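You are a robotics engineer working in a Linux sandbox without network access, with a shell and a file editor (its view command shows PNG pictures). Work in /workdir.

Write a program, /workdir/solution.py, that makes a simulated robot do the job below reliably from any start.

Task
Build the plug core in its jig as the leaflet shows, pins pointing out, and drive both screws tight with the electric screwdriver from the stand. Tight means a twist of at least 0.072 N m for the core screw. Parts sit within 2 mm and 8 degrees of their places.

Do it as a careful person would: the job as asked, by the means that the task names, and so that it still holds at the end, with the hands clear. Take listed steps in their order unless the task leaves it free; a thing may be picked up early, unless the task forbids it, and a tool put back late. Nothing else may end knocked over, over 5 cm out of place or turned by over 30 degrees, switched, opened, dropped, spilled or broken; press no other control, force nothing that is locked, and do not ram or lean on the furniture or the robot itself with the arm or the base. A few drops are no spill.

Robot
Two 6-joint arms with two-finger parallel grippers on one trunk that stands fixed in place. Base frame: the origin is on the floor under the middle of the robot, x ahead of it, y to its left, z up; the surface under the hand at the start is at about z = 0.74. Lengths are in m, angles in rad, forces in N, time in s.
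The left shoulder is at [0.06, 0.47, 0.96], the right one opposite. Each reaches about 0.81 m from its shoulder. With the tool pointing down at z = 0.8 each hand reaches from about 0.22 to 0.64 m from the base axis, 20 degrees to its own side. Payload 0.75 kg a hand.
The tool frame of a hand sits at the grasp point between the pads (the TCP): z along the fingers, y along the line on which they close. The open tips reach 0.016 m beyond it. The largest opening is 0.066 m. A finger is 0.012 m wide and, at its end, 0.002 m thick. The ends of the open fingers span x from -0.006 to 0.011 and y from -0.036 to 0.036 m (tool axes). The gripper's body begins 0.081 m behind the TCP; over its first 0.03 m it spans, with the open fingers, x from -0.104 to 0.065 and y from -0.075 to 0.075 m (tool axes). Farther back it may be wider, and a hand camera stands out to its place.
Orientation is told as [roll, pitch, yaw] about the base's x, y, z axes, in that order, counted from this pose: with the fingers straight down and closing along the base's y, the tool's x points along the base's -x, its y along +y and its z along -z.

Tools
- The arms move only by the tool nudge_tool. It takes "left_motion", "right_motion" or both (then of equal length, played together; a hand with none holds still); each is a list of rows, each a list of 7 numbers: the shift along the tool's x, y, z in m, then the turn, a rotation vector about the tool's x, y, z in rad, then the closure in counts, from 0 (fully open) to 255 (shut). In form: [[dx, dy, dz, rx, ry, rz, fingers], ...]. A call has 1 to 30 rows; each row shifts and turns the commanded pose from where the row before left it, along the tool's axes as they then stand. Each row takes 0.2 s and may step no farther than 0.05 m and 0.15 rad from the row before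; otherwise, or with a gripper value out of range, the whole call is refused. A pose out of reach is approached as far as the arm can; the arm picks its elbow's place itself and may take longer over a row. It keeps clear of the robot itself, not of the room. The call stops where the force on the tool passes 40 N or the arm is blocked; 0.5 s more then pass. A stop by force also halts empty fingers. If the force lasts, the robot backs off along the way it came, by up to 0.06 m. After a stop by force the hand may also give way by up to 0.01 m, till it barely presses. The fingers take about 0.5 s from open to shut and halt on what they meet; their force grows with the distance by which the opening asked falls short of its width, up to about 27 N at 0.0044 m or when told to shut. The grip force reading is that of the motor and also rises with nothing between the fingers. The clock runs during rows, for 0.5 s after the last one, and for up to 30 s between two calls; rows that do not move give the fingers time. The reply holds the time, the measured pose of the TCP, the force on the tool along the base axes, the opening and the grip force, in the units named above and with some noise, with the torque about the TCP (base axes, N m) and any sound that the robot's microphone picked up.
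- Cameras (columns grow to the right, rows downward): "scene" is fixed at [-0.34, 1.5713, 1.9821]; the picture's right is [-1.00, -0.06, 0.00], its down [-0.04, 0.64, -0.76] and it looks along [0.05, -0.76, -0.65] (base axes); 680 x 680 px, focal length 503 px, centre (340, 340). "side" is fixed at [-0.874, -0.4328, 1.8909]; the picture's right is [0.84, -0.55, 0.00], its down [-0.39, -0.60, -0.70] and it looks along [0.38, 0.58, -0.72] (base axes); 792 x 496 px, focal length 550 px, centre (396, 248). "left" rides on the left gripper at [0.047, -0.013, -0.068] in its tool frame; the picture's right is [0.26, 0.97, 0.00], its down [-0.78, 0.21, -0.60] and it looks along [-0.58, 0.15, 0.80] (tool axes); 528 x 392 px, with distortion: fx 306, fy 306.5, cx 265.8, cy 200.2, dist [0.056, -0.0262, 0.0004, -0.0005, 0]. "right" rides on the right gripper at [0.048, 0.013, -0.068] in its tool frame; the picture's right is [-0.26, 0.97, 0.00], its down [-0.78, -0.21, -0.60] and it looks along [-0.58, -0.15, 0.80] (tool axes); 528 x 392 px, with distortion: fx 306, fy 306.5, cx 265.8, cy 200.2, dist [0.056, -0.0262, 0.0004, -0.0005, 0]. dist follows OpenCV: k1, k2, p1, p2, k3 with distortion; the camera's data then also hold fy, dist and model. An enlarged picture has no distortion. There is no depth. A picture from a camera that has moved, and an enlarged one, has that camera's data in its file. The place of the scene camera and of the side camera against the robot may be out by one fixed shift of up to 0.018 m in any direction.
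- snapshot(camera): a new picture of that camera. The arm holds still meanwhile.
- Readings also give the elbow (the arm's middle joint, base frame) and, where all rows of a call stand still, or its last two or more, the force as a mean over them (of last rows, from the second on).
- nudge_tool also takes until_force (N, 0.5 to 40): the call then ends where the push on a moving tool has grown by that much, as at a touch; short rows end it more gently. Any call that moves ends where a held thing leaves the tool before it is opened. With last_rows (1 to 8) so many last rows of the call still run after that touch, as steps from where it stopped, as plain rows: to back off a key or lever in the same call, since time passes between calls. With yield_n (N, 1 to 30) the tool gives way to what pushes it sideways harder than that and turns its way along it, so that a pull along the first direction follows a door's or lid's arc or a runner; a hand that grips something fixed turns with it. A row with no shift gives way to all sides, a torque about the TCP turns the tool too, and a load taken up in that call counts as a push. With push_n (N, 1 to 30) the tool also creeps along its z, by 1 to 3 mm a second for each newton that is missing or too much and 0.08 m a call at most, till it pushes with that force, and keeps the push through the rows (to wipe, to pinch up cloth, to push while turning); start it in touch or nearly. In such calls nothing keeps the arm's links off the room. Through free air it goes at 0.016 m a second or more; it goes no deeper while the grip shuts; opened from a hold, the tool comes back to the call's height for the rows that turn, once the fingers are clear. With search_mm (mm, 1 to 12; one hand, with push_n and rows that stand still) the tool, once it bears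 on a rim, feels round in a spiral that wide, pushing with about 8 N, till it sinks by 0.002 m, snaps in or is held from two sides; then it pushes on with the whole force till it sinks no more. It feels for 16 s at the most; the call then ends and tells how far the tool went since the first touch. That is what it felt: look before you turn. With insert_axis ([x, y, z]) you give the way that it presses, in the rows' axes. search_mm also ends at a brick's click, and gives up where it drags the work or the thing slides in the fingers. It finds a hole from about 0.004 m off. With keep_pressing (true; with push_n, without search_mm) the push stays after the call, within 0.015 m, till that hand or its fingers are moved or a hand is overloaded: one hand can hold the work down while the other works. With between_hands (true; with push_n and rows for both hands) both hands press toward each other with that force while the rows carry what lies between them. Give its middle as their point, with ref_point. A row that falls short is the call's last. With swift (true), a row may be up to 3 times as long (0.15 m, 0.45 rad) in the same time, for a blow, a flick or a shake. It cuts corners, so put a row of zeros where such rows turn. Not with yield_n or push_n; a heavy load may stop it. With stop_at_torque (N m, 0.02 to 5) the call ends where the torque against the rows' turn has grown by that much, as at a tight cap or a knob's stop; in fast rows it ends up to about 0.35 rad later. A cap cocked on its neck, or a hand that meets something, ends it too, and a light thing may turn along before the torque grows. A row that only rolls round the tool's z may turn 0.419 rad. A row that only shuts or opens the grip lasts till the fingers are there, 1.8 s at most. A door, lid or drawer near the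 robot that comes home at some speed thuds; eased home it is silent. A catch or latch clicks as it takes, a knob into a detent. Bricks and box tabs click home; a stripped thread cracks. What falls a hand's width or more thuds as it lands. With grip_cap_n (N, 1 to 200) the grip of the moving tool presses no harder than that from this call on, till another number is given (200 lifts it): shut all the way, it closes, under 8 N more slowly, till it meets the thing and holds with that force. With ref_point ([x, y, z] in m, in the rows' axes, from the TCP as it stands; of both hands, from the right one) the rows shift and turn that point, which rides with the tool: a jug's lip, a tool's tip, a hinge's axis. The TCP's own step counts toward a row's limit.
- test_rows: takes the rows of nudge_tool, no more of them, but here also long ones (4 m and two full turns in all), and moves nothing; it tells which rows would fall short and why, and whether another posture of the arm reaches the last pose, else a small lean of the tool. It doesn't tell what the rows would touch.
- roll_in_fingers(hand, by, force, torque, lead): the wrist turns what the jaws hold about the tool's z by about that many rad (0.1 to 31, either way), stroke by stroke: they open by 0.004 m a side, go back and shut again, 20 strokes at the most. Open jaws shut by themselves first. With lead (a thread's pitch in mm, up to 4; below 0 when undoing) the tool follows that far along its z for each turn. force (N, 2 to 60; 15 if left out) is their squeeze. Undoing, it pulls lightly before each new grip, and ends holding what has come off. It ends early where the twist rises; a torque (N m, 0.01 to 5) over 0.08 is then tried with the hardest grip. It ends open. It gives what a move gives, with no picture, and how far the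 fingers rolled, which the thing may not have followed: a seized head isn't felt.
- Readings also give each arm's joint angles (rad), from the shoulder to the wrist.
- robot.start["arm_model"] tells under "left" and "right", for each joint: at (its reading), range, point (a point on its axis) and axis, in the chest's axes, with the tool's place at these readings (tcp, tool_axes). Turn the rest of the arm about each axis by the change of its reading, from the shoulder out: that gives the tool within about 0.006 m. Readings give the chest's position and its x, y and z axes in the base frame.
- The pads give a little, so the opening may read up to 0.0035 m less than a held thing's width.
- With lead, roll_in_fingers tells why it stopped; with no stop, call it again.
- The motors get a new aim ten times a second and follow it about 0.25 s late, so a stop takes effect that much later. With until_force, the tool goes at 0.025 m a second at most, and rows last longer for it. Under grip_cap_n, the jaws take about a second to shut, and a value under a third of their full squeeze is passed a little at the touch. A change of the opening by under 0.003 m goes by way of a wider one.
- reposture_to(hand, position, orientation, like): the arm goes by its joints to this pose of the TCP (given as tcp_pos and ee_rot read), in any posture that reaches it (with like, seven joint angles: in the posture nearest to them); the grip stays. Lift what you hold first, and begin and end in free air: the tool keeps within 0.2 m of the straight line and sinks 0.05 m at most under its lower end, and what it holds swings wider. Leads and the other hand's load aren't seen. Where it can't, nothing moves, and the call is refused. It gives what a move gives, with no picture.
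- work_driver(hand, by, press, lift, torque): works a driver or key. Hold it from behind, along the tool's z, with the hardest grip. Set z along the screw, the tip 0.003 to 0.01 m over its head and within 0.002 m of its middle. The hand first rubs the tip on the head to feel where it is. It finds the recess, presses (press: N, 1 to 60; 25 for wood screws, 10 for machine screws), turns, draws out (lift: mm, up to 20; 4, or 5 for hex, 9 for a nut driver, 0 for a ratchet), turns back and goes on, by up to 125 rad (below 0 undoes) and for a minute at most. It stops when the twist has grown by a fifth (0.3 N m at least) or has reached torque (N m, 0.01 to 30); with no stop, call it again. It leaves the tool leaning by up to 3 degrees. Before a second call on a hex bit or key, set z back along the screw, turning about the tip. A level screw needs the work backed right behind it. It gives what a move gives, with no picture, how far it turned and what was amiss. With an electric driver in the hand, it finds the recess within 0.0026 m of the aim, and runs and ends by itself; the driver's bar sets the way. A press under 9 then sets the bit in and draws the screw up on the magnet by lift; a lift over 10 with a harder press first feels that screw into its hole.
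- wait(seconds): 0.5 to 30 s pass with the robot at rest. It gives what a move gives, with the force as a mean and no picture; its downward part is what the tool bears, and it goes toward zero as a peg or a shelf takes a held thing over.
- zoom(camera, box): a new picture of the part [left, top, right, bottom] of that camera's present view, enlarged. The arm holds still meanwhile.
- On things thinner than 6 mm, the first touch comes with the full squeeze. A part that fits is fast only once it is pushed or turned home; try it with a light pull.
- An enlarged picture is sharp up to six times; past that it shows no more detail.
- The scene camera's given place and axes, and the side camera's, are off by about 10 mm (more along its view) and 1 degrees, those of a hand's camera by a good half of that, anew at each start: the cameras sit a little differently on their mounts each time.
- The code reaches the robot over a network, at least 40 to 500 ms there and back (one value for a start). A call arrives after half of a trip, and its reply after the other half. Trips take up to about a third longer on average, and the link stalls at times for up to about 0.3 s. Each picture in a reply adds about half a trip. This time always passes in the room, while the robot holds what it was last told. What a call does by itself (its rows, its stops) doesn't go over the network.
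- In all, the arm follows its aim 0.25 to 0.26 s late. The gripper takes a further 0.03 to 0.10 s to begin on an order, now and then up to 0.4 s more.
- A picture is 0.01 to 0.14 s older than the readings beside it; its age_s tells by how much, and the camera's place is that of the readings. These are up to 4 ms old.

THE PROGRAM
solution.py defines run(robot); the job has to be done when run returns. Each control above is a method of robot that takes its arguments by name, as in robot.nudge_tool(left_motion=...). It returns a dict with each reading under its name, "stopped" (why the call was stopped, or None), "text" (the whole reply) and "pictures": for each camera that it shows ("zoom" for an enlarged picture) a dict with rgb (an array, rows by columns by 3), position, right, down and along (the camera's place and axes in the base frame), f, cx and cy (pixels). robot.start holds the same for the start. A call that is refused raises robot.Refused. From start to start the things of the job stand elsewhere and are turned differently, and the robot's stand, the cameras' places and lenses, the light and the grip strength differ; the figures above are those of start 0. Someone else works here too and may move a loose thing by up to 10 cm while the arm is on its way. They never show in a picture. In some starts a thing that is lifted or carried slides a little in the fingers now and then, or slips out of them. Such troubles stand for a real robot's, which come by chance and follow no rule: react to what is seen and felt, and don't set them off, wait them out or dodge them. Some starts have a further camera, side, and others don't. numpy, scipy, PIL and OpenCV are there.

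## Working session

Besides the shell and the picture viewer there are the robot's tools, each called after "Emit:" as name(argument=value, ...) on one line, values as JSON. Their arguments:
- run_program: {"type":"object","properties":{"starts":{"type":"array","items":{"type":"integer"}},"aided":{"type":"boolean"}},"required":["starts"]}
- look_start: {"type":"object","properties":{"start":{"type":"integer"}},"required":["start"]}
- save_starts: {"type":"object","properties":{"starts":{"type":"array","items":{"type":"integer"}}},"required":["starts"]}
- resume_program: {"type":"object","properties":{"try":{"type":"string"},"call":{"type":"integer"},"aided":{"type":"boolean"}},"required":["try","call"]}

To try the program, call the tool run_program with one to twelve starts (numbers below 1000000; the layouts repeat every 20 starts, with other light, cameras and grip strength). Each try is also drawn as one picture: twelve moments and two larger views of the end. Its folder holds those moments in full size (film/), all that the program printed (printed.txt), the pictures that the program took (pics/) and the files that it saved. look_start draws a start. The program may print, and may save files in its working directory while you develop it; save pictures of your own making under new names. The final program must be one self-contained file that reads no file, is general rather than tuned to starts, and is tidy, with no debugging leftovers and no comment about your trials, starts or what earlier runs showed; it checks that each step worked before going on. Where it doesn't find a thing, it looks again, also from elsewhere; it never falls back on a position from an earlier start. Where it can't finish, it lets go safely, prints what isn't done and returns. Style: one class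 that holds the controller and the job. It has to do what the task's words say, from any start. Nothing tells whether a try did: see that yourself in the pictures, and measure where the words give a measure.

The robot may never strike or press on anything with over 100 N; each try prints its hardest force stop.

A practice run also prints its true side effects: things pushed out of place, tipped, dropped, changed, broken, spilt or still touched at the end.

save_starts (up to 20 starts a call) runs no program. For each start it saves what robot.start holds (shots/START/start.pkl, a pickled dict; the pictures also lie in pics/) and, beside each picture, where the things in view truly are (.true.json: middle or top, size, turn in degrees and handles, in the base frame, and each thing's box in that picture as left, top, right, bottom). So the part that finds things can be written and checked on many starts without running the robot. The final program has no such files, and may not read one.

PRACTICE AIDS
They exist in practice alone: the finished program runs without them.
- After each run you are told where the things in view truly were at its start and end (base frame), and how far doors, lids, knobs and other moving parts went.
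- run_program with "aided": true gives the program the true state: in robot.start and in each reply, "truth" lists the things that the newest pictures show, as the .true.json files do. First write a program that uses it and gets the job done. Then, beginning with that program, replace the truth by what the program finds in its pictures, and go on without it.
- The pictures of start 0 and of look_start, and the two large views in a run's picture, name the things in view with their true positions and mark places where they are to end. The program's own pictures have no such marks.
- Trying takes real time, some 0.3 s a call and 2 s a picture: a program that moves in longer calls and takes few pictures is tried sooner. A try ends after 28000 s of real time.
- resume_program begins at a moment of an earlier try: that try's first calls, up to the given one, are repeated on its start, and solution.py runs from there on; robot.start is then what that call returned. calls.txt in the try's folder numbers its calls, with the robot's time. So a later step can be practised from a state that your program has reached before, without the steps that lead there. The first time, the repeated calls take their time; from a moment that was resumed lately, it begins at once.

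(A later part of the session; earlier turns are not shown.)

Emit:
run_program(starts=[136,156,140,141,143,144,146,152,153,154,157,158], aided=true)

```text
start 136: the program ran to its end; ended at 1459 s after 979 calls; force stops 0; side effects: none; picture: runs/046_start136/film.png
truly, at the start (base frame, m): core shell middle [0.342, 0.274, 0.75], turned -19.0 degrees; core cover middle [0.273, 0.204, 0.752], turned 130.0 degrees; contact fork middle [0.25, -0.006, 0.752], turned -79.0 degrees; contact fork middle [0.26, -0.057, 0.752], turned -79.0 degrees; divider middle [0.27, -0.11, 0.752], turned -79.0 degrees; thermal cutout middle [0.416, -0.078, 0.748], turned -152.0 degrees; prong carrier middle [0.214, -0.053, 0.752], turned -79.0 degrees; core screw middle [0.223, -0.097, 0.755], turned -79.0 degrees; core screw middle [0.229, -0.128, 0.755], turned -79.0 degrees; electric cross screwdriver middle [0.439, -0.18, 0.899], turned -90.0 degrees; way bar (green end pushed in: it drives in; red: o middle [0.434, -0.18, 0.848], slid to 0.005 (shut -0.005, open 0.005); core parts holder middle [0.238, -0.061, 0.745], turned -79.0 degrees; shell tray middle [0.312, 0.251, 0.747], turned -111.0 degrees; core leaflet middle [0.553, 0.143, 0.873], turned -93.0 degrees
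truly, at the end (base frame, m): core shell middle [0.37, 0.035, 0.758], turned -91.0 degrees; core cover middle [0.37, 0.035, 0.768], turned -91.0 degrees; thermal cutout middle [0.37, 0.053, 0.764], turned 88.0 degrees; prong carrier middle [0.37, 0.004, 0.764], turned -91.0 degrees; core screw middle [0.387, 0.039, 0.769], turned -107.0 degrees; core screw middle [0.354, 0.04, 0.769], turned -110.0 degrees; rocker switch middle [0.275, 0.565, 0.765], turned -90.0 degrees; cord inlet middle [0.275, 0.507, 0.755], turned -90.0 degrees; safety shutter middle [0.34, 0.507, 0.75], turned -90.0 degrees; safety shutter middle [0.34, 0.565, 0.75], turned -90.0 degrees; strip parts tray middle [0.345, 0.565, 0.747], turned -90.0 degrees; surge module middle [0.275, 0.623, 0.754], turned -90.0 degrees; socket face middle [0.409, 0.507, 0.75], turned -90.0 degrees; socket face middle [0.409, 0.565, 0.75], turned -90.0 degrees; socket face middle [0.409, 0.623, 0.75], turned -90.0 degrees; housing tray middle [0.44, -0.75, 0.747], turned -90.0 degrees
truly, parts that move: way bar (green end pushed in: it drives in; red: o slides from -5 (shut) to 5 (open) mm: 5 at the start, 5 to 5 on the way, 5 at the end; electric cross screwdriver shaft turns from 0 (shut) to 360 (open) degrees: 0 at the start, -7962.6 to 0 on the way, -7962.6 at the end
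Mishap: row 1 (row 1: the arm would meet the robot's body; short by 0.003 m and 0.0 rad)
Mishap: no hand can get at the carrier
The plug core is built and both screws are tight.

start 156: the program ran to its end; ended at 1365 s after 828 calls; force stops 0; side effects: none; picture: runs/046_start156/film.png
truly, at the start (base frame, m): core shell middle [0.342, 0.274, 0.75], turned -19.0 degrees; core cover middle [0.273, 0.204, 0.752], turned 130.0 degrees; contact fork middle [0.26, -0.057, 0.752], turned -79.0 degrees; divider middle [0.27, -0.11, 0.752], turned -79.0 degrees; thermal cutout middle [0.416, -0.078, 0.748], turned -152.0 degrees; prong carrier middle [0.214, -0.053, 0.752], turned -79.0 degrees; electric cross screwdriver middle [0.439, -0.18, 0.899], turned -90.0 degrees; way bar (green end pushed in: it drives in; red: o middle [0.434, -0.18, 0.848], slid to 0.005 (shut -0.005, open 0.005); shell tray middle [0.312, 0.251, 0.747], turned -111.0 degrees; core leaflet middle [0.553, 0.143, 0.873], turned -93.0 degrees; core parts holder middle [0.238, -0.061, 0.745], turned -79.0 degrees; electric cross screwdriver shaft middle [0.44, -0.18, 0.795], turned to 0.0 degrees (shut 0.0, open 360.0)
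truly, at the end (base frame, m): core shell middle [0.37, 0.035, 0.758], turned -90.0 degrees; core cover middle [0.37, 0.036, 0.768], turned -90.0 degrees; thermal cutout middle [0.37, 0.054, 0.764], turned 89.0 degrees; prong carrier middle [0.369, 0.005, 0.764], turned -91.0 degrees; core screw middle [0.386, 0.04, 0.769], turned -37.0 degrees; core screw middle [0.353, 0.04, 0.769], turned -37.0 degrees; rocker switch middle [0.275, 0.565, 0.765], turned -90.0 degrees; cord inlet middle [0.275, 0.508, 0.755], turned -90.0 degrees; safety shutter middle [0.34, 0.507, 0.75], turned -90.0 degrees; safety shutter middle [0.34, 0.565, 0.75], turned -90.0 degrees; strip parts tray middle [0.345, 0.565, 0.747], turned -90.0 degrees; surge module middle [0.275, 0.623, 0.754], turned -90.0 degrees; socket face middle [0.409, 0.507, 0.75], turned -90.0 degrees; safety shutter middle [0.34, 0.623, 0.75], turned -90.0 degrees; socket face middle [0.409, 0.565, 0.75], turned -90.0 degrees; socket face middle [0.409, 0.623, 0.75], turned -90.0 degrees
truly, parts that move: way bar (green end pushed in: it drives in; red: o slides from -5 (shut) to 5 (open) mm: 5 at the start, 5 to 5 on the way, 5 at the end; electric cross screwdriver shaft turns from 0 (shut) to 360 (open) degrees: 0 at the start, -9546.5 to 0 on the way, -9546.4 at the end
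Mishap: no hand can get at the cutout
The plug core is built and both screws are tight.

start 140: the program ran to its end; ended at 869 s after 706 calls; force stops 0; side effects: none; picture: runs/046_start140/film.png
truly, at the start (base frame, m): core shell middle [0.313, 0.408, 0.75], turned -3.0 degrees; core cover middle [0.378, 0.303, 0.752], turned 104.0 degrees; contact fork middle [0.328, 0.112, 0.752], turned -96.0 degrees; contact fork middle [0.323, 0.061, 0.752], turned -96.0 degrees; divider middle [0.318, 0.007, 0.752], turned -96.0 degrees; prong carrier middle [0.281, 0.078, 0.752], turned -96.0 degrees; core screw middle [0.273, 0.001, 0.755], turned -96.0 degrees; electric cross screwdriver middle [0.489, -0.08, 0.899], turned -90.0 degrees; shell tray middle [0.345, 0.354, 0.747], turned -74.0 degrees; way bar (green end pushed in: it drives in; red: o middle [0.484, -0.08, 0.848], slid to 0.005 (shut -0.005, open 0.005); core parts holder middle [0.301, 0.063, 0.745], turned -96.0 degrees; electric cross screwdriver shaft middle [0.49, -0.08, 0.795], turned to 0.0 degrees (shut 0.0, open 360.0); core leaflet middle [0.666, 0.237, 0.873], turned -107.0 degrees; cord inlet middle [0.325, 0.608, 0.755], turned -90.0 degrees; safety shutter middle [0.39, 0.607, 0.75], turned -90.0 degrees; socket face middle [0.459, 0.607, 0.75], turned -90.0 degrees
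truly, at the end (base frame, m): core shell middle [0.42, 0.135, 0.758], turned -91.0 degrees; core cover middle [0.42, 0.136, 0.768], turned -92.0 degrees; prong carrier middle [0.419, 0.104, 0.764], turned -92.0 degrees; core screw middle [0.437, 0.14, 0.769], turned 19.0 degrees; core screw middle [0.404, 0.14, 0.769], turned -9.0 degrees; cord inlet middle [0.325, 0.608, 0.755], turned -90.0 degrees; rocker switch middle [0.325, 0.665, 0.765], turned -90.0 degrees; safety shutter middle [0.39, 0.607, 0.75], turned -90.0 degrees; safety shutter middle [0.39, 0.665, 0.75], turned -90.0 degrees; socket face middle [0.459, 0.607, 0.75], turned -90.0 degrees; strip parts tray middle [0.395, 0.665, 0.747], turned -90.0 degrees; surge module middle [0.325, 0.723, 0.754], turned -90.0 degrees; shell tray middle [0.345, 0.354, 0.747], turned -74.0 degrees; socket face middle [0.459, 0.665, 0.75], turned -90.0 degrees; safety shutter middle [0.39, 0.723, 0.75], turned -90.0 degrees; gasket middle [0.448, -0.692, 0.747], turned -90.0 degrees
truly, parts that move: way bar (green end pushed in: it drives in; red: o slides from -5 (shut) to 5 (open) mm: 5 at the start, 5 to 5 on the way, 5 at the end; electric cross screwdriver shaft turns from 0 (shut) to 360 (open) degrees: 0 at the start, -9632.7 to 0.9 on the way, -9632.7 at the end
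The plug core is built and both screws are tight.

start 141: the program ran to its end; ended at 2188 s after 1176 calls; force stops 0; side effects: none; picture: runs/046_start141/film.png
truly, at the start (base frame, m): core shell middle [0.449, 0.352, 0.75], turned -117.0 degrees; core cover middle [0.398, 0.282, 0.752], turned -112.0 degrees; contact fork middle [0.392, 0.044, 0.752], turned -84.0 degrees; contact fork middle [0.397, -0.008, 0.752], turned -84.0 degrees; divider middle [0.403, -0.062, 0.752], turned -84.0 degrees; thermal cutout middle [0.576, 0.27, 0.748], turned -86.0 degrees; prong carrier middle [0.352, 0.001, 0.752], turned -84.0 degrees; core screw middle [0.357, -0.044, 0.755], turned -84.0 degrees; core screw middle [0.36, -0.076, 0.755], turned -84.0 degrees; shell tray middle [0.416, 0.326, 0.747], turned -112.0 degrees; core parts holder middle [0.375, -0.01, 0.745], turned -84.0 degrees; electric cross screwdriver middle [0.589, -0.08, 0.899], turned -90.0 degrees; way bar (green end pushed in: it drives in; red: o middle [0.584, -0.08, 0.848], slid to 0.005 (shut -0.005, open 0.005); electric cross screwdriver shaft middle [0.59, -0.08, 0.795], turned to 0.0 degrees (shut 0.0, open 360.0); core leaflet middle [0.72, 0.229, 0.873], turned -89.0 degrees
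truly, at the end (base frame, m): core shell middle [0.52, 0.135, 0.758], turned -90.0 degrees; core cover middle [0.52, 0.137, 0.768], turned -91.0 degrees; contact fork middle [0.527, 0.135, 0.764], turned -90.0 degrees; contact fork middle [0.513, 0.134, 0.764], turned -90.0 degrees; divider middle [0.52, 0.135, 0.764], turned -90.0 degrees; thermal cutout middle [0.52, 0.155, 0.764], turned -89.0 degrees; prong carrier middle [0.52, 0.105, 0.764], turned -90.0 degrees; core parts holder middle [0.373, -0.005, 0.745], turned -84.0 degrees; electric cross screwdriver middle [0.589, -0.08, 0.899], turned -90.0 degrees; cord inlet middle [0.425, 0.607, 0.755], turned -90.0 degrees; rocker switch middle [0.425, 0.665, 0.765], turned -90.0 degrees; safety shutter middle [0.49, 0.607, 0.75], turned -90.0 degrees; surge module middle [0.425, 0.723, 0.754], turned -90.0 degrees; safety shutter middle [0.49, 0.665, 0.75], turned -90.0 degrees; shell tray middle [0.416, 0.326, 0.747], turned -112.0 degrees; strip parts tray middle [0.495, 0.665, 0.747], turned -90.0 degrees
truly, parts that move: way bar (green end pushed in: it drives in; red: o slides from -5 (shut) to 5 (open) mm: 5 at the start, 5 to 5 on the way, 5 at the end; electric cross screwdriver shaft turns from 0 (shut) to 360 (open) degrees: 0 at the start, 0 to 0 on the way, 0 at the end
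Mishap: the second screw is nowhere to be seen
')
                               ^^^^^^^^^^^^^^^^^^^^^^^^^^^^^^^^^^^^
RuntimeError: dev time limit

Cannot go on: dev time limit
Not done: the second screw is not fitted; the first screw is not tight; the second screw is not tight

start 143: the program ran to its end; ended at 1484 s after 917 calls; force stops 0; side effects: none; picture: runs/046_start143/film.png
truly, at the start (base frame, m): core shell middle [0.394, 0.273, 0.75], turned -95.0 degrees; core cover middle [0.379, 0.154, 0.752], turned -170.0 degrees; divider middle [0.356, -0.234, 0.752], turned -83.0 degrees; thermal cutout middle [0.465, 0.01, 0.748], turned 13.0 degrees; prong carrier middle [0.304, -0.173, 0.752], turned -83.0 degrees; electric cross screwdriver middle [0.439, -0.18, 0.899], turned -90.0 degrees; way bar (green end pushed in: it drives in; red: o middle [0.434, -0.18, 0.848], slid to 0.005 (shut -0.005, open 0.005); shell tray middle [0.39, 0.227, 0.747], turned -95.0 degrees; core parts holder middle [0.328, -0.183, 0.745], turned -83.0 degrees; core leaflet middle [0.635, -0.005, 0.873], turned -89.0 degrees
truly, at the end (base frame, m): core shell middle [0.37, 0.035, 0.758], turned -90.0 degrees; core cover middle [0.37, 0.036, 0.768], turned -89.0 degrees; divider middle [0.37, 0.034, 0.764], turned -90.0 degrees; thermal cutout middle [0.369, 0.054, 0.764], turned 89.0 degrees; prong carrier middle [0.37, 0.004, 0.764], turned -89.0 degrees; core screw middle [0.386, 0.04, 0.769], turned 135.0 degrees; core screw middle [0.353, 0.04, 0.769], turned 93.0 degrees; rocker switch middle [0.275, 0.565, 0.765], turned -90.0 degrees; cord inlet middle [0.275, 0.508, 0.755], turned -90.0 degrees; safety shutter middle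 [0.34, 0.507, 0.75], turned -90.0 degrees; safety shutter middle [0.34, 0.565, 0.75], turned -90.0 degrees; surge module middle [0.275, 0.623, 0.754], turned -90.0 degrees; strip parts tray middle [0.345, 0.565, 0.747], turned -90.0 degrees; safety shutter middle [0.34, 0.623, 0.75], turned -90.0 degrees; socket face middle [0.409, 0.507, 0.75], turned -90.0 degrees; socket face middle [0.409, 0.565, 0.75], turned -90.0 degrees
truly, parts that move: way bar (green end pushed in: it drives in; red: o slides from -5 (shut) to 5 (open) mm: 5 at the start, 5 to 5 on the way, 5 at the end; electric cross screwdriver shaft turns from 0 (shut) to 360 (open) degrees: 0 at the start, -19191.2 to 0 on the way, -19191.2 at the end
Mishap: the bit has not stayed firmly in the second screw
The plug core is built and both screws are tight.

start 144: the program ran to its end; ended at 2087 s after 1253 calls; force stops 0; side effects: none; picture: runs/046_start144/film.png
truly, at the start (base frame, m): core shell middle [0.292, 0.093, 0.75], turned -93.0 degrees; core cover middle [0.286, -0.002, 0.752], turned -93.0 degrees; contact fork middle [0.393, -0.173, 0.752], turned -81.0 degrees; contact fork middle [0.401, -0.225, 0.752], turned -81.0 degrees; divider middle [0.41, -0.278, 0.752], turned -81.0 degrees; prong carrier middle [0.356, -0.219, 0.752], turned -81.0 degrees; core screw middle [0.363, -0.263, 0.755], turned -81.0 degrees; core screw middle [0.368, -0.295, 0.755], turned -81.0 degrees; shell tray middle [0.289, 0.046, 0.747], turned -93.0 degrees; electric cross screwdriver middle [0.489, -0.28, 0.899], turned -90.0 degrees; way bar (green end pushed in: it drives in; red: o middle [0.484, -0.28, 0.848], slid to 0.005 (shut -0.005, open 0.005); core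 parts holder middle [0.38, -0.228, 0.745], turned -81.0 degrees; electric cross screwdriver shaft middle [0.49, -0.28, 0.795], turned to 0.0 degrees (shut 0.0, open 360.0); core leaflet middle [0.65, 0.12, 0.873], turned -106.0 degrees
truly, at the end (base frame, m): core shell middle [0.42, -0.065, 0.758], turned -91.0 degrees; core cover middle [0.42, -0.064, 0.768], turned -93.0 degrees; contact fork middle [0.413, -0.066, 0.764], turned -91.0 degrees; prong carrier middle [0.419, -0.096, 0.764], turned -92.0 degrees; core screw middle [0.437, -0.061, 0.774], turned 46.0 degrees; rocker switch middle [0.325, 0.465, 0.765], turned -90.0 degrees; surge module middle [0.325, 0.523, 0.754], turned -90.0 degrees; safety shutter middle [0.39, 0.523, 0.75], turned -90.0 degrees; cord inlet middle [0.325, 0.408, 0.755], turned -90.0 degrees; safety shutter middle [0.39, 0.465, 0.75], turned -90.0 degrees; strip parts tray middle [0.395, 0.465, 0.747], turned -90.0 degrees; socket face middle [0.459, 0.523, 0.75], turned -90.0 degrees; safety shutter middle [0.39, 0.407, 0.75], turned -90.0 degrees; socket face middle [0.459, 0.465, 0.75], turned -90.0 degrees; electric cross screwdriver middle [0.489, -0.28, 0.899], turned -90.0 degrees; socket face middle [0.459, 0.407, 0.75], turned -90.0 degrees
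truly, parts that move: way bar (green end pushed in: it drives in; red: o slides from -5 (shut) to 5 (open) mm: 5 at the start, 5 to 5 on the way, 5 at the end; electric cross screwdriver shaft turns from 0 (shut) to 360 (open) degrees: 0 at the start, 0 to 0 on the way, 0 at the end
Mishap: the second screw is nowhere to be seen
Mishap: the second screw is nowhere to be seen
')
                               ^^^^^^^^^^^^^^^^^^^^^^^^^^^^^^^^^^^^
RuntimeError: dev time limit

Cannot go on: dev time limit
Not done: the second screw is not fitted; the first screw is not tight; the second screw is not tight

start 146: the program ran to its end; ended at 1302 s after 731 calls; force stops 0; side effects: none; picture: runs/046_start146/film.png
truly, at the start (base frame, m): core shell middle [0.361, 0.267, 0.75], turned -80.0 degrees; core cover middle [0.377, 0.174, 0.752], turned -80.0 degrees; contact fork middle [0.345, -0.165, 0.752], turned -112.0 degrees; prong carrier middle [0.29, -0.185, 0.752], turned -112.0 degrees; electric cross screwdriver middle [0.489, -0.23, 0.899], turned -90.0 degrees; way bar (green end pushed in: it drives in; red: o middle [0.484, -0.23, 0.848], slid to 0.005 (shut -0.005, open 0.005); core parts holder middle [0.306, -0.205, 0.745], turned -112.0 degrees; electric cross screwdriver shaft middle [0.49, -0.23, 0.795], turned to 0.0 degrees (shut 0.0, open 360.0); shell tray middle [0.369, 0.221, 0.747], turned -80.0 degrees; core leaflet middle [0.642, -0.031, 0.873], turned -85.0 degrees
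truly, at the end (base frame, m): core shell middle [0.42, -0.015, 0.758], turned -91.0 degrees; core cover middle [0.42, -0.014, 0.768], turned -92.0 degrees; contact fork middle [0.427, -0.017, 0.764], turned -91.0 degrees; prong carrier middle [0.419, -0.046, 0.764], turned -94.0 degrees; core screw middle [0.437, -0.011, 0.769], turned -78.0 degrees; core screw middle [0.404, -0.01, 0.769], turned -96.0 degrees; rocker switch middle [0.325, 0.515, 0.765], turned -90.0 degrees; surge module middle [0.325, 0.573, 0.754], turned -90.0 degrees; safety shutter middle [0.39, 0.573, 0.75], turned -90.0 degrees; strip parts tray middle [0.395, 0.515, 0.747], turned -90.0 degrees; socket face middle [0.459, 0.515, 0.75], turned -90.0 degrees; socket face middle [0.459, 0.573, 0.75], turned -90.0 degrees; socket face middle [0.459, 0.457, 0.75], turned -90.0 degrees; electric cross screwdriver middle [0.49, -0.228, 0.899], turned -90.0 degrees; way bar (green end pushed in: it drives in; red: o middle [0.485, -0.229, 0.848], slid to 0.005 (shut -0.005, open 0.005); shell tray middle [0.369, 0.221, 0.747], turned -80.0 degrees
truly, parts that move: way bar (green end pushed in: it drives in; red: o slides from -5 (shut) to 5 (open) mm: 5 at the start, 5 to 5 on the way, 5 at the end; electric cross screwdriver shaft turns from 0 (shut) to 360 (open) degrees: 0 at the start, -11817.7 to 0 on the way, -11817.7 at the end
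The plug core is built and both screws are tight.

start 152: the program ran to its end; ended at 1563 s after 904 calls; force stops 0; side effects: none; picture: runs/046_start152/film.png
truly, at the start (base frame, m): core shell middle [0.512, 0.307, 0.75], turned 165.0 degrees; core cover middle [0.464, 0.225, 0.752], turned -104.0 degrees; contact fork middle [0.399, 0.005, 0.752], turned -64.0 degrees; contact fork middle [0.422, -0.042, 0.752], turned -64.0 degrees; divider middle [0.445, -0.091, 0.752], turned -64.0 degrees; thermal cutout middle [0.383, -0.185, 0.748], turned 151.0 degrees; prong carrier middle [0.376, -0.05, 0.752], turned -64.0 degrees; core screw middle [0.396, -0.09, 0.755], turned -64.0 degrees; core screw middle [0.41, -0.119, 0.755], turned -64.0 degrees; core parts holder middle [0.402, -0.052, 0.745], turned -64.0 degrees; electric cross screwdriver middle [0.589, -0.18, 0.899], turned -90.0 degrees; way bar (green end pushed in: it drives in; red: o middle [0.584, -0.18, 0.848], slid to 0.005 (shut -0.005, open 0.005); electric cross screwdriver shaft middle [0.59, -0.18, 0.795], turned to 0.0 degrees (shut 0.0, open 360.0); shell tray middle [0.515, 0.286, 0.747], turned -119.0 degrees
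truly, at the end (base frame, m): core shell middle [0.52, 0.034, 0.758], turned -90.0 degrees; core cover middle [0.52, 0.036, 0.768], turned -89.0 degrees; contact fork middle [0.527, 0.033, 0.764], turned -89.0 degrees; contact fork middle [0.513, 0.033, 0.764], turned -90.0 degrees; divider middle [0.52, 0.034, 0.764], turned -90.0 degrees; thermal cutout middle [0.52, 0.053, 0.764], turned 89.0 degrees; prong carrier middle [0.52, 0.004, 0.764], turned -90.0 degrees; core screw middle [0.537, 0.039, 0.769], turned 65.0 degrees; core screw middle [0.504, 0.04, 0.769], turned 43.0 degrees; rocker switch middle [0.425, 0.565, 0.765], turned -90.0 degrees; cord inlet middle [0.425, 0.507, 0.755], turned -90.0 degrees; surge module middle [0.425, 0.623, 0.754], turned -90.0 degrees; safety shutter middle [0.49, 0.507, 0.75], turned -90.0 degrees; safety shutter middle [0.49, 0.565, 0.75], turned -90.0 degrees; strip parts tray middle [0.495, 0.565, 0.747], turned -90.0 degrees; safety shutter middle [0.49, 0.623, 0.75], turned -90.0 degrees
truly, parts that move: way bar (green end pushed in: it drives in; red: o slides from -5 (shut) to 5 (open) mm: 5 at the start, 5 to 5 on the way, 5 at the end; electric cross screwdriver shaft turns from 0 (shut) to 360 (open) degrees: 0 at the start, -11381.3 to 0 on the way, -11381.2 at the end
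The plug core is built and both screws are tight.

start 153: the program ran to its end; ended at 851 s after 416 calls; force stops 0; side effects: none; picture: runs/046_start153/film.png
truly, at the start (base frame, m): core shell middle [0.352, 0.277, 0.75], turned -71.0 degrees; core cover middle [0.374, 0.173, 0.752], turned -113.0 degrees; contact fork middle [0.409, -0.136, 0.752], turned -62.0 degrees; divider middle [0.458, -0.23, 0.752], turned -62.0 degrees; thermal cutout middle [0.426, -0.05, 0.748], turned -4.0 degrees; prong carrier middle [0.388, -0.191, 0.752], turned -62.0 degrees; electric cross screwdriver middle [0.539, -0.18, 0.899], turned -90.0 degrees; way bar (green end pushed in: it drives in; red: o middle [0.534, -0.18, 0.848], slid to 0.005 (shut -0.005, open 0.005); electric cross screwdriver shaft middle [0.54, -0.18, 0.795], turned to 0.0 degrees (shut 0.0, open 360.0); core parts holder middle [0.414, -0.192, 0.745], turned -62.0 degrees; shell tray middle [0.368, 0.232, 0.747], turned -71.0 degrees; core leaflet middle [0.668, 0.11, 0.873], turned -102.0 degrees
truly, at the end (base frame, m): core shell middle [0.483, 0.039, 0.765], turned -45.0 degrees; core cover middle [0.374, 0.173, 0.752], turned -113.0 degrees; contact fork middle [0.487, 0.042, 0.771], turned -45.0 degrees; contact fork middle [0.477, 0.033, 0.77], turned -45.0 degrees; divider middle [0.482, 0.038, 0.771], turned -45.0 degrees; thermal cutout middle [0.499, -0.078, 0.748], turned -2.0 degrees; prong carrier middle [0.387, -0.188, 0.752], turned -63.0 degrees; core screw middle [0.423, -0.254, 0.754], turned -62.0 degrees; rocker switch middle [0.375, 0.565, 0.765], turned -90.0 degrees; cord inlet middle [0.375, 0.508, 0.755], turned -90.0 degrees; surge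 module middle [0.375, 0.623, 0.754], turned -90.0 degrees; safety shutter middle [0.44, 0.507, 0.75], turned -90.0 degrees; safety shutter middle [0.44, 0.565, 0.75], turned -90.0 degrees; strip parts tray middle [0.445, 0.565, 0.747], turned -90.0 degrees; safety shutter middle [0.44, 0.623, 0.75], turned -90.0 degrees; socket face middle [0.509, 0.507, 0.75], turned -90.0 degrees
truly, parts that move: way bar (green end pushed in: it drives in; red: o slides from -5 (shut) to 5 (open) mm: 5 at the start, 5 to 5 on the way, 5 at the end; electric cross screwdriver shaft turns from 0 (shut) to 360 (open) degrees: 0 at the start, 0 to 0 on the way, 0 at the end
Mishap: no hand can get at the shell
ze.width % 2 == 1 && ksize.height > 0 && ksize.height % 2 == 1 in function 'createGaussianKernels'


Not done: the shell is not fitted; the divider is not fitted; the cutout is not fitted; the carrier is not fitted; the cover is not fitted; the first screw is not fitted; the second screw is not fitted; the first screw is not tight; the second screw is not tight

start 154: the program ran to its end; ended at 1170 s after 736 calls; force stops 0; side effects: none; picture: runs/046_start154/film.png
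truly, at the start (base frame, m): core shell middle [0.344, 0.361, 0.75], turned -75.0 degrees; core cover middle [0.325, 0.275, 0.752], turned -72.0 degrees; contact fork middle [0.37, -0.048, 0.752], turned -120.0 degrees; contact fork middle [0.343, -0.093, 0.752], turned -120.0 degrees; divider middle [0.316, -0.139, 0.752], turned -120.0 degrees; thermal cutout middle [0.329, -0.25, 0.748], turned 20.0 degrees; prong carrier middle [0.312, -0.059, 0.752], turned -120.0 degrees; electric cross screwdriver middle [0.439, -0.13, 0.899], turned -90.0 degrees; way bar (green end pushed in: it drives in; red: o middle [0.434, -0.13, 0.848], slid to 0.005 (shut -0.005, open 0.005); electric cross screwdriver shaft middle [0.44, -0.13, 0.795], turned to 0.0 degrees (shut 0.0, open 360.0); core parts holder middle [0.324, -0.082, 0.745], turned -120.0 degrees; shell tray middle [0.345, 0.334, 0.747], turned -92.0 degrees; core leaflet middle [0.648, 0.238, 0.873], turned -77.0 degrees
truly, at the end (base frame, m): core shell middle [0.37, 0.085, 0.758], turned -89.0 degrees; core cover middle [0.37, 0.086, 0.768], turned -90.0 degrees; prong carrier middle [0.371, 0.054, 0.764], turned -89.0 degrees; core screw middle [0.386, 0.09, 0.769], turned 100.0 degrees; core screw middle [0.353, 0.09, 0.769], turned -46.0 degrees; cord inlet middle [0.275, 0.557, 0.755], turned -90.0 degrees; rocker switch middle [0.275, 0.615, 0.765], turned -90.0 degrees; safety shutter middle [0.34, 0.557, 0.75], turned -90.0 degrees; safety shutter middle [0.34, 0.615, 0.75], turned -90.0 degrees; socket face middle [0.409, 0.557, 0.75], turned -90.0 degrees; strip parts tray middle [0.345, 0.615, 0.747], turned -90.0 degrees; socket face middle [0.409, 0.615, 0.75], turned -90.0 degrees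; surge module middle [0.275, 0.673, 0.754], turned -90.0 degrees; safety shutter middle [0.34, 0.673, 0.75], turned -90.0 degrees; socket face middle [0.409, 0.673, 0.75], turned -90.0 degrees; shell tray middle [0.345, 0.334, 0.747], turned -92.0 degrees
truly, parts that move: way bar (green end pushed in: it drives in; red: o slides from -5 (shut) to 5 (open) mm: 5 at the start, 5 to 5 on the way, 5 at the end; electric cross screwdriver shaft turns from 0 (shut) to 360 (open) degrees: 0 at the start, -9539.9 to 0 on the way, -9539.9 at the end
Mishap: the fingers missed the first screw
The plug core is built and both screws are tight.

start 157: the program ran to its end; ended at 1209 s after 789 calls; force stops 0; side effects: none; picture: runs/046_start157/film.png
truly, at the start (base frame, m): core shell middle [0.425, 0.157, 0.75], turned 122.0 degrees; core cover middle [0.375, 0.076, 0.752], turned -162.0 degrees; contact fork middle [0.334, -0.064, 0.752], turned -79.0 degrees; contact fork middle [0.343, -0.115, 0.752], turned -79.0 degrees; divider middle [0.354, -0.169, 0.752], turned -79.0 degrees; thermal cutout middle [0.428, -0.126, 0.748], turned 33.0 degrees; prong carrier middle [0.298, -0.111, 0.752], turned -79.0 degrees; core screw middle [0.306, -0.155, 0.755], turned -79.0 degrees; core screw middle [0.312, -0.187, 0.755], turned -79.0 degrees; shell tray middle [0.39, 0.117, 0.747], turned -117.0 degrees; electric cross screwdriver middle [0.539, -0.23, 0.899], turned -90.0 degrees; core parts holder middle [0.322, -0.12, 0.745], turned -79.0 degrees; way bar (green end pushed in: it drives in; red: o middle [0.534, -0.23, 0.848], slid to 0.005 (shut -0.005, open 0.005); electric cross screwdriver shaft middle [0.54, -0.23, 0.795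], turned to 0.0 degrees (shut 0.0, open 360.0); core leaflet middle [0.743, 0.034, 0.873], turned -79.0 degrees; cord inlet middle [0.375, 0.457, 0.755], turned -90.0 degrees
truly, at the end (base frame, m): core shell middle [0.47, -0.015, 0.758], turned -89.0 degrees; core cover middle [0.469, -0.014, 0.768], turned -90.0 degrees; thermal cutout middle [0.469, 0.004, 0.764], turned -90.0 degrees; prong carrier middle [0.47, -0.046, 0.764], turned -89.0 degrees; core screw middle [0.486, -0.01, 0.769], turned 112.0 degrees; core screw middle [0.453, -0.01, 0.769], turned -17.0 degrees; rocker switch middle [0.375, 0.515, 0.765], turned -90.0 degrees; surge module middle [0.375, 0.573, 0.754], turned -90.0 degrees; cord inlet middle [0.375, 0.457, 0.755], turned -90.0 degrees; strip parts tray middle [0.445, 0.515, 0.747], turned -90.0 degrees; socket face middle [0.509, 0.515, 0.75], turned -90.0 degrees; socket face middle [0.509, 0.573, 0.75], turned -90.0 degrees; socket face middle [0.509, 0.457, 0.75], turned -90.0 degrees; electric cross screwdriver middle [0.54, -0.228, 0.899], turned -90.0 degrees
truly, parts that move: way bar (green end pushed in: it drives in; red: o slides from -5 (shut) to 5 (open) mm: 5 at the start, 5 to 5 on the way, 5 at the end; electric cross screwdriver shaft turns from 0 (shut) to 360 (open) degrees: 0 at the start, -9947.6 to 0 on the way, -9947.6 at the end
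The plug core is built and both screws are tight.

start 158: the program ran to its end; ended at 1388 s after 989 calls; force stops 0; side effects: none; picture: runs/046_start158/film.png
truly, at the start (base frame, m): core shell middle [0.494, 0.279, 0.75], turned -124.0 degrees; core cover middle [0.43, 0.182, 0.752], turned -57.0 degrees; contact fork middle [0.369, -0.215, 0.752], turned -69.0 degrees; divider middle [0.388, -0.266, 0.752], turned -69.0 degrees; thermal cutout middle [0.383, 0.053, 0.748], turned 19.0 degrees; core screw middle [0.351, -0.291, 0.755], turned -69.0 degrees; electric cross screwdriver middle [0.539, -0.23, 0.899], turned -90.0 degrees; core parts holder middle [0.348, -0.223, 0.745], turned -69.0 degrees; shell tray middle [0.467, 0.241, 0.747], turned -124.0 degrees
truly, at the end (base frame, m): core shell middle [0.47, -0.015, 0.758], turned -91.0 degrees; core cover middle [0.47, -0.014, 0.768], turned -91.0 degrees; thermal cutout middle [0.47, 0.003, 0.764], turned -91.0 degrees; prong carrier middle [0.469, -0.046, 0.764], turned -91.0 degrees; core screw middle [0.487, -0.011, 0.769], turned -12.0 degrees; core screw middle [0.454, -0.01, 0.769], turned -14.0 degrees; rocker switch middle [0.375, 0.515, 0.765], turned -90.0 degrees; surge module middle [0.375, 0.573, 0.754], turned -90.0 degrees; cord inlet middle [0.375, 0.457, 0.755], turned -90.0 degrees; safety shutter middle [0.44, 0.515, 0.75], turned -90.0 degrees; safety shutter middle [0.44, 0.573, 0.75], turned -90.0 degrees; safety shutter middle [0.44, 0.457, 0.75], turned -90.0 degrees; strip parts tray middle [0.445, 0.515, 0.747], turned -90.0 degrees; socket face middle [0.509, 0.515, 0.75], turned -90.0 degrees; socket face middle [0.509, 0.573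, 0.75], turned -90.0 degrees; socket face middle [0.509, 0.457, 0.75], turned -90.0 degrees
truly, parts that move: way bar (green end pushed in: it drives in; red: o slides from -5 (shut) to 5 (open) mm: 5 at the start, 5 to 5 on the way, 5 at the end; electric cross screwdriver shaft turns from 0 (shut) to 360 (open) degrees: 0 at the start, -9646.2 to 0 on the way, -9646.1 at the end
The plug core is built and both screws are tight.
```

```bash
cd /workdir; for s in 141 144 153; do echo == $s; grep "MISHAP\|PLAN\|PUT DOWN\|SITS.*False\|IDENT\|STOPPED" runs/046_start$s/log.txt | cut -c1-230 | head -40; done; grep -A28 FAILED runs/046_start153/log.txt | grep -v '\^\|~~' | tail -16 | cut -c1-160
```

```text
== 141
[168]  IDENT cutout True 5s F780 [0.96 0.93 0.95] [574. 267. 748.] t0; F771 [0.96 0.95 0.96] [574. 267. 748.] t0; TRUE [(576, 270, 748, 0)]
[168] PLAN shell left lean 6 (np.int64(50), 0) at (449.7 355.0 744.0 | 0.0 0.0 -117.8) None 0.1s
[223] PLAN first fork left lean 6 (np.int64(22), 0) at (388.2 43.6 743.9 | 0.0 0.0 -84.4) holder 0.1s
[277] PLAN second fork left lean 18 (np.int64(22), 0) at (394.4 -9.1 743.9 | 0.1 -0.1 -83.8) holder 0.2s
[330] PLAN divider left lean 36 (np.int64(26), 0) at (400.4 -62.4 743.9 | -0.1 -0.0 -87.3) holder 0.2s
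[382] PLAN cutout left lean 6 (np.int64(12), 0) at (574.0 267.0 740.0 | 0.0 0.0 -86.3) None 0.2s
[434] PLAN carrier left lean 12 (np.int64(17), 0) at (347.0 9.8 743.9 | 0.1 -0.1 -85.9) holder 0.1s
[494] PLAN cover left lean 6 (np.int64(50), 0) at (398.5 283.4 743.9 | 0.0 0.0 -112.2) None 0.1s
[568] PLAN first screw left lean 0 (np.float64(8.6), 0) at (352.0 -41.0 743.5 | -5.8 -14.0 -84.5) holder 0.3s
[635] PLAN second screw left lean 4 (np.float64(8.6), 0) at (355.8 -73.6 744.2 | -1.6 -21.6 -83.6) holder 0.3s
[701] PUT DOWN second screw
[732]  IDENT second screw False 6s F88 [0.75 0.56 0.49] [366. 129. 751.] t180; F87 [0.71 0.54 0.52] [367. 129. 751.] t180; TRUE [(536, 140, 774, 0), (365, 131, 751, 0)]
[831]  IDENT second screw False 10s L23 [1.   0.73 0.54] [533. 133. 773.] t39; L15 [0.59 0.74 0.72] [536. 136. 775.] t166; TRUE [(536, 140, 774, 0), (365, 131, 751, 0)]
[864]  IDENT second screw False 7s F-62 [0.4  0.5  0.44] [367. 129. 751.] t180; F-66 [0.4  0.49 0.45] [367. 127. 751.] t180; TRUE [(536, 140, 774, 0), (365, 131, 751, 0)]
[873]  IDENT second screw False 14s F61 [0.56 0.66 0.6 ] [534. 137. 793.] t180; F45 [0.53 0.63 0.64] [535. 138. 793.] t180; TRUE [(536, 140, 774, 0), (365, 131, 751, 0)]
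[882]  IDENT second screw False 7s F29 [0.59 0.52 0.47] [368. 127. 751.] t180; F22 [0.62 0.5  0.45] [368. 127. 751.] t180; TRUE [(536, 140, 774, 0), (365, 131, 751, 0)]
[924]  IDENT second screw False 6s F-18 [0.45 0.54 0.46] [365. 128. 751.] t180; F-19 [0.57 0.19 0.68] [363. 131. 744.] t84; TRUE [(536, 140, 774, 0), (365, 131, 751, 0)]
[953]  IDENT second screw False 11s F29 [0.68 0.6  0.43] [534. 137. 786.] t180; L26 [0.69 0.22 0.65] [535. 135. 790.] t172; TRUE [(536, 140, 774, 0), (365, 131, 751, 0)]
[985] MISHAP the second screw is nowhere to be seen
[1007]  IDENT second screw False 6s F54 [0.71 0.58 0.43] [363. 132. 751.] t180; F54 [0.73 0.56 0.43] [362. 131. 751.] t180; TRUE [(536, 140, 774, 0), (365, 131, 751, 0)]
[1027]  IDENT second screw False 6s F-12 [0.49 0.56 0.42] [367. 133. 751.] t180; F-20 [0.48 0.54 0.44] [368. 132. 751.] t180; TRUE [(536, 140, 774, 0), (365, 131, 751, 0)]
[1065]  IDENT second screw False 12s L81 [0.75 0.69 0.74] [531. 137. 792.] t159; L31 [0.67 0.44 0.74] [532. 137. 790.] t163; TRUE [(536, 140, 774, 0), (365, 131, 751, 0)]
[1096]  IDENT second screw False 6s F-20 [0.44 0.56 0.46] [364. 130. 751.] t180; F-28 [0.41 0.59 0.45] [365. 132. 751.] t180; TRUE [(536, 140, 774, 0), (365, 131, 751, 0)]
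[1102]  IDENT second screw False 10s L24 [0.58 0.47 0.68] [534. 138. 790.] t163; L18 [0.   0.81 0.5 ] [534. 139. 778.] t14; TRUE [(536, 140, 774, 0), (365, 131, 751, 0)]
[1136]  IDENT second screw False 6s L24 [0.85 0.44 0.53] [532. 134. 793.] t165; L-1 [0.61 0.37 0.35] [534. 134. 780.] t34; TRUE [(536, 140, 774, 0), (365, 131, 751, 0)]
[1164]  IDENT second screw False 6s F-6 [0.53 0.45 0.5 ] [365. 133. 751.] t180; F-12 [0.5  0.45 0.52] [365. 132. 751.] t180; TRUE [(536, 140, 774, 0), (365, 131, 751, 0)]
== 144
[80]  IDENT cutout True 5s F759 [0.95 0.97 0.96] [ 271. -176.  748.] t0; F753 [0.96 0.94 0.94] [ 271. -176.  748.] t0; TRUE [(273, -175, 748, 0)]
[80] PLAN shell right lean 24 (np.int64(50), 0) at (290.4 97.5 743.3 | 0.0 0.0 -93.5) None 0.3s
[141] PLAN first fork right lean 0 (np.int64(22), 0) at (391.0 -174.2 744.1 | 0.1 -0.0 -80.2) holder 0.2s
[194] PLAN second fork right lean -12 (np.int64(22), 0) at (401.7 -225.1 744.1 | -0.0 0.1 -80.4) holder 0.2s
[239] PLAN divider right lean 42 (np.int64(26), 0) at (410.4 -278.3 744.1 | 0.0 0.1 -80.5) holder 0.2s
[289] PLAN cutout right lean 6 (np.int64(12), 0) at (271.2 -176.3 740.0 | 0.0 0.0 -11.1) None 0.2s
[341]  SITS cutout False
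[344] PLAN carrier right lean 0 (np.int64(17), 0) at (353.4 -211.1 744.1 | 0.3 -0.0 -80.4) holder 0.1s
[404] PLAN cover right lean 0 (np.int64(50), 0) at (285.9 1.7 744.3 | 0.0 0.0 -93.4) None 0.3s
[465] PLAN first screw right lean -2 (np.float64(8.6), 0) at (363.3 -264.3 744.1 | -1.0 1.4 -80.6) holder 0.5s
[514]  SITS first screw False
[519]  SITS first screw False
[524]  SITS first screw False
[537]  IDENT first screw True 7s F409 [0.91 0.9  0.79] [490. -56. 744.] t84; F408 [0.92 0.9  0.78] [489. -56. 744.] t84; TRUE [(490, -57, 743, 82), (367, -296, 755, 0)]
[537] PLAN first screw right lean -30 (np.float64(8.6), 0) at (499.7 -53.4 742.5 | 83.6 0.0 -76.7) None 0.5s
[606] PLAN second screw right lean -1 (np.float64(8.6), 0) at (368.0 -295.7 744.1 | -1.2 0.3 -79.7) holder 0.4s
[633] PUT DOWN second screw
[731]  IDENT second screw False 10s L59 [0.91 0.73 0.5 ] [433. -61. 793.] t167; L13 [0.69 0.47 0.59] [435. -60. 790.] t165; TRUE [(437, -61, 774, 0), (281, -120, 751, 0)]
[805]  IDENT second screw False 8s F51 [0.73 0.73 0.  ] [437. -77. 767.] t84; F48 [0.64 0.98 0.  ] [434. -80. 767.] t84; TRUE [(437, -61, 774, 0), (281, -120, 751, 0)]
[817]  IDENT second screw False 8s L35 [0.94 0.96 0.26] [435. -57. 773.] t38; L7 [0.55 0.   0.68] [438. -58. 777.] t37; TRUE [(437, -61, 774, 0), (281, -120, 751, 0)]
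[839]  IDENT second screw False 6s F-24 [0.71 0.09 0.63] [ 281. -122.  744.] t84; F-36 [0.69 0.08 0.63] [ 281. -122.  744.] t84; TRUE [(437, -61, 774, 0), (281, -120, 751, 0)]
[884] MISHAP the second screw is nowhere to be seen
[995]  IDENT second screw False 10s L34 [0.68 0.97 0.  ] [435. -57. 772.] t37; L31 [0.65 0.69 0.46] [436. -61. 790.] t166; TRUE [(437, -61, 774, 0), (281, -120, 751, 0)]
[1002]  IDENT second screw False 6s F73 [0.61 0.85 0.81] [435. -80. 767.] t84; F57 [0.68 0.94 0.95] [434. -81. 767.] t84; TRUE [(437, -61, 774, 0), (281, -120, 751, 0)]
[1043]  IDENT second screw False 10s L48 [0.94 0.55 0.57] [435. -61. 791.] t168; L22 [0.69 0.6  0.98] [437. -58. 775.] t39; TRUE [(437, -61, 774, 0), (281, -120, 751, 0)]
[1104]  IDENT second screw False 12s L19 [0.74 0.   0.  ] [444. -56. 758.] t117; L15 [0.75 0.3  0.  ] [443. -60. 754.] t95; TRUE [(437, -61, 774, 0), (281, -120, 751, 0)]
[1113]  IDENT second screw False 6s L13 [0.54 1.   0.5 ] [446. -54. 762.] t98; F9 [0.55 0.   0.49] [447. -57. 755.] t84; TRUE [(437, -61, 774, 0), (281, -120, 751, 0)]
[1124] MISHAP the second screw is nowhere to be seen
[1190]  IDENT second screw False 10s L22 [0.81 0.44 0.56] [434. -61. 793.] t166; L14 [0.53 0.92 0.41] [437. -63. 786.] t162; TRUE [(437, -61, 774, 0), (281, -120, 751, 0)]
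== 153
[62]  IDENT cutout False 3s F-446 [0.87 0.01 0.  ] [430. -47. 748.] t0; F-464 [0.7  0.15 0.  ] [431. -46. 746.] t90; TRUE [(499, -78, 748, 0)]
[89]  IDENT cutout True 4s F816 [0.86 0.97 1.  ] [503. -77. 748.] t0; F813 [0.86 0.97 1.  ] [503. -77. 748.] t0; TRUE [(499, -78, 748, 0)]
[89] PLAN shell left lean 12 (np.int64(50), 0) at (353.5 282.6 743.7 | 0.0 0.0 -70.6) None 0.1s
[147] PLAN first fork right lean 48 (np.int64(22), 0) at (414.4 -135.7 744.0 | 0.0 0.0 -62.3) holder 0.2s
[209] PLAN second fork right lean 48 (np.int64(22), 0) at (438.2 -182.1 744.1 | 0.0 0.0 -62.1) holder 0.1s
[265] PLAN divider right lean -40 (np.int64(3), 0) at (462.7 -229.4 744.1 | 0.0 -0.0 -62.6) holder 0.2s
[341]  SITS divider False
[346]  SITS divider False
[351]  SITS divider False
[356]  SITS divider False
[357]  SITS shell False
[359]  SITS shell False
[364]  SITS shell False
[369]  SITS shell False
[371]  SITS shell False
[405] MISHAP no hand can get at the shell
    self.persist(self.fit, name)
  File "solution.py", line 2376, in persist
    log('STEP',step.__name__,*a); r=super().persist(wrapped_step,*a); s.checkpoint(step.__name__); return r
  File "solution.py", line 2224, in persist
    outcome, self.setbacks = step(*arguments), before
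  File "solution.py", line 2374, in wrapped_step
    try: return step(*a)
  File "solution.py", line 2053, in fit
    self.mend(name)
  File "solution.py", line 2059, in mend
    self.persist(self.fit, earlier)
  File "solution.py", line 2376, in persist
    log('STEP',step.__name__,*a); r=super().persist(wrapped_step,*a); s.checkpoint(step.__name__); return r
  File "solution.py", line 2224, in persist
    outcome, self.setbacks = step(*arguments), before
  File "solution.py", line 2374, in wrapped_step
```

```bash
cd /workdir; ./lg 46_144 606 634 170 'TRUTH|CHECK'; echo; ./lg 46_141 635 702 150 'TRUTH|CHECK|travel|approach'; tail -12 runs/046_start153/printed.txt | head -3; grep -A70 FAILED runs/046_start153/log.txt | grep -v '\^\|~~' | grep -B14 "cv2.error" | cut -c1-160
```

```text
[606]study l jig 0.95/865 (0.0 0.2 -0.1|0.1 -0.1 -0.0) shell 0.85/287 (0.9 0.9|-1.6) cover 0.81/862 (-0.5 -0.5|-1.5) carrier 1.00/55 (0.1 0.4|1.7) 1screw 0.92/125 (-0.1 0
[606]SITS 1screw True
[606]STEP fit 2screw
[606]PLAN 2screw right lean -1 (np.float64(8.6), 0) at (368.0 -295.7 744.1|-1.2 0.3 -79.7) holder 0.4s
[611]travel r [ 0.51  0.5   1.89  0.02  0.77 -2.27] (2.7 3.7 1.8|0.3 -0.3 0.6)
[612]study r holder 0.95/1043 (-1.1 0.3 -0.3|-0.2 -0.0 -0.5) 2screw 0.92/110 (-0.3 0.3 0.0|-0.6 2.1 -0.0)
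[614]approach 2 (-0.3 -0.3 0.3|0.1 -0.2 0.5)
[615]study r holder 0.97/809 (-0.0 -0.3 -0.0|-0.1 0.0 0.0) 2screw 0.90/185 (-0.4 0.1 0.0|-1.2 1.9 0.0)
[619]approach 4 (-0.8 -0.8 -0.6|-0.4 0.3 -0.0)
[625]lower 5 (1.6 0.7 0.2|0.1 -0.5 -0.2) [-1.  -0.2  0.6] 
[627]pinch 2screw 8.6 7.6
[630]approach 3 (0.8 -0.3 0.9|-0.1 -0.2 0.2)
[631]approach 1 (0.9 0.8 -0.1|-0.2 -0.4 0.1)
[632]travel r [ 0.86  0.72  1.38  0.01  1.04 -2.21] (0.0 0.5 1.7|-0.0 -0.2 -0.2)
[633]HOLD 2screw False (-0.0 -0.0|0.0) tilt 0>0 true 7
[633]PUT DOWN 2screw
[634]travel r [ 0.87  0.71  1.38  0.01  1.06 -2.21] (0.2 0.2 1.5|0.4 0.1 -0.2)

[635]study l jig 0.97/932 (0.2 -0.1 0.1|-0.2 -0.0 -0.3) shell 0.87/221 (0.1 -0.2|1.0) cover 0.82/963 (-0.6 -0.1|-1.1) carrier 0.89/90 (-0.0 0.3|1.0) 1
[635]SITS 1screw True
[635]STEP fit 2screw
[635]PLAN 2screw left lean 4 (np.float64(8.6), 0) at (355.8 -73.6 744.2|-1.6 -21.6 -83.6) holder 0.3s
[638]study l holder 1.00/615 (-0.4 0.9 -0.8|0.1 -0.0 -0.0) 2screw 0.86/100 (-0.1 -0.2 -0.0|-2.9 -18.6 0.0)
[645]study l holder 0.99/615 (-0.0 -0.3 -0.6|0.1 -0.2 -0.1) 2screw 0.88/165 (0.6 -0.3 0.0|-4.0 -19.6 0.0)
[655]lower 5 (0.4 -0.7 -0.3|-1.4 -1.1 0.1) [ 0.  -0.2  1. ] 
[657]pinch 2screw 8.6 8.1
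[663]HOLD 2screw True (-1.7 -0.4 -0.0|-0.0 -32.1 0.0) tilt 0>32 true 9
[665]study l jig 0.90/890 (0.1 0.1 -0.7|0.1 -0.1 0.1) shell 0.89/61 (-0.7 -0.8|-0.6) cover 0.91/413 (0.2 0.5|-0.3) 1screw 1.00/115 (0.0 -0.0 -0.6|0.0 
[665]held True (-0.3 0.8 37.7|-0.2 -0.3 0.7)
[668]study l jig 0.87/757 (0.1 -0.1 0.1|0.0 -0.1 -0.0) shell 1.00/115 (-1.2 -0.7|-0.3) cover 0.90/627 (0.8 0.4|-0.2) 1screw 1.00/170 (0.1 -0.1 -0.3|0.
[668]held True (-0.5 1.4 21.7|-5.3 -5.2 -0.3)
[668]FEEL 2screw [-1.  1.]
[676]lower 4 (-0.4 0.8 -0.6|0.4 0.3 0.2) [ 0.1 -0.5  0.7] (1.4 -0.5 14.4|-4.7 -5.4 -0.3)
[680]lower 4 (-0.9 1.0 -0.5|0.5 0.3 0.3) [0.9 0.  0.6] (1.9 -0.0 12.3|-4.7 -5.5 -0.4)
[685]lower 5 (-0.9 1.4 -1.3|0.7 0.5 0.3) [-1.4  1.2  3.4] (2.5 0.1 11.1|-4.5 -5.7 -0.4)
[685]lower 0 (0.0 -0.0 -4.1|0.7 0.5 0.3) [-1.4  1.2  3.4] (2.5 0.1 11.1|-4.5 -5.7 -0.4)
[686]stir (0.8 -0.4 11.1|-4.9 -5.1 0.0) [-1.2  0.6  0.9] 0.0
[687]stir (-0.4 1.0 11.0|-4.8 -5.0 -0.4) [-2.3  0.6  5. ] -0.8
[688]stir (-0.2 0.9 10.9|-4.8 -5.0 -0.4) [-0.5 -0.5  2.6] -0.0
[689]stir (-0.2 1.0 10.9|-4.7 -4.9 -0.5) [-1.6 -0.1  4.8] -0.2
[690]stir (-0.2 1.0 10.9|-4.7 -4.9 -0.5) [ 0.7 -1.3  4.4] 0.0
[691]stir (0.7 0.8 12.7|0.2 -0.2 -0.3) [-1.   2.1  0.7] 0.0
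[696]lower 5 (-0.6 1.2 -10.5|0.5 0.2 0.4) [-1.6  0.2  3.1] (1.9 1.4 9.5|0.2 -0.5 -0.4)
[698]stir (1.7 0.0 18.1|-0.0 -0.3 -0.3) [ 0.9  0.3 -1.3] -0.0
[701]HOLD 2screw False (0.0 -0.0|0.0) tilt 0>0 true 33
[701]PUT DOWN 2screw
Mishap: no hand can get at the shell
ze.width % 2 == 1 && ksize.height > 0 && ksize.height % 2 == 1 in function 'createGaussianKernels'

  File "solution.py", line 1684, in find
    wide, masks = self.scan(hand)
  File "solution.py", line 1385, in scan
    if self.recognise(hand, wide, votes, point, name):
  File "solution.py", line 2316, in recognise
    TRACKS.clear(); t=time.process_time(); r=super().recognise(hand,wide,votes,point,name); log('  recognise',hand[0],name,point[:2]*1000,r,dump('recognise'),'%
  File "solution.py", line 1460, in recognise
    for option in self.likely_poses(hand, wide, votes, spot, rival, resting_poses(rival), 8, size / 3)]
  File "solution.py", line 1435, in likely_poses
    for score, pose in outline_fits(picture, votes, SHAPES[kind], poses, reach)[:count]]
  File "solution.py", line 619, in outline_fits
    clues = cut(votes)
  File "solution.py", line 610, in cut
    return cv2.warpAffine(cv2.GaussianBlur(image, (0, 0), 0.4 / scale), np.c_[np.eye(2) * scale, slack - corner],
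cv2.error: OpenCV(4.12.0) /io/opencv/modules/imgproc/src/smooth.dispatch.cpp:293: error: (-215:Assertion failed) ksize.width > 0 && ksize.width % 2 == 1 && ksiz
```

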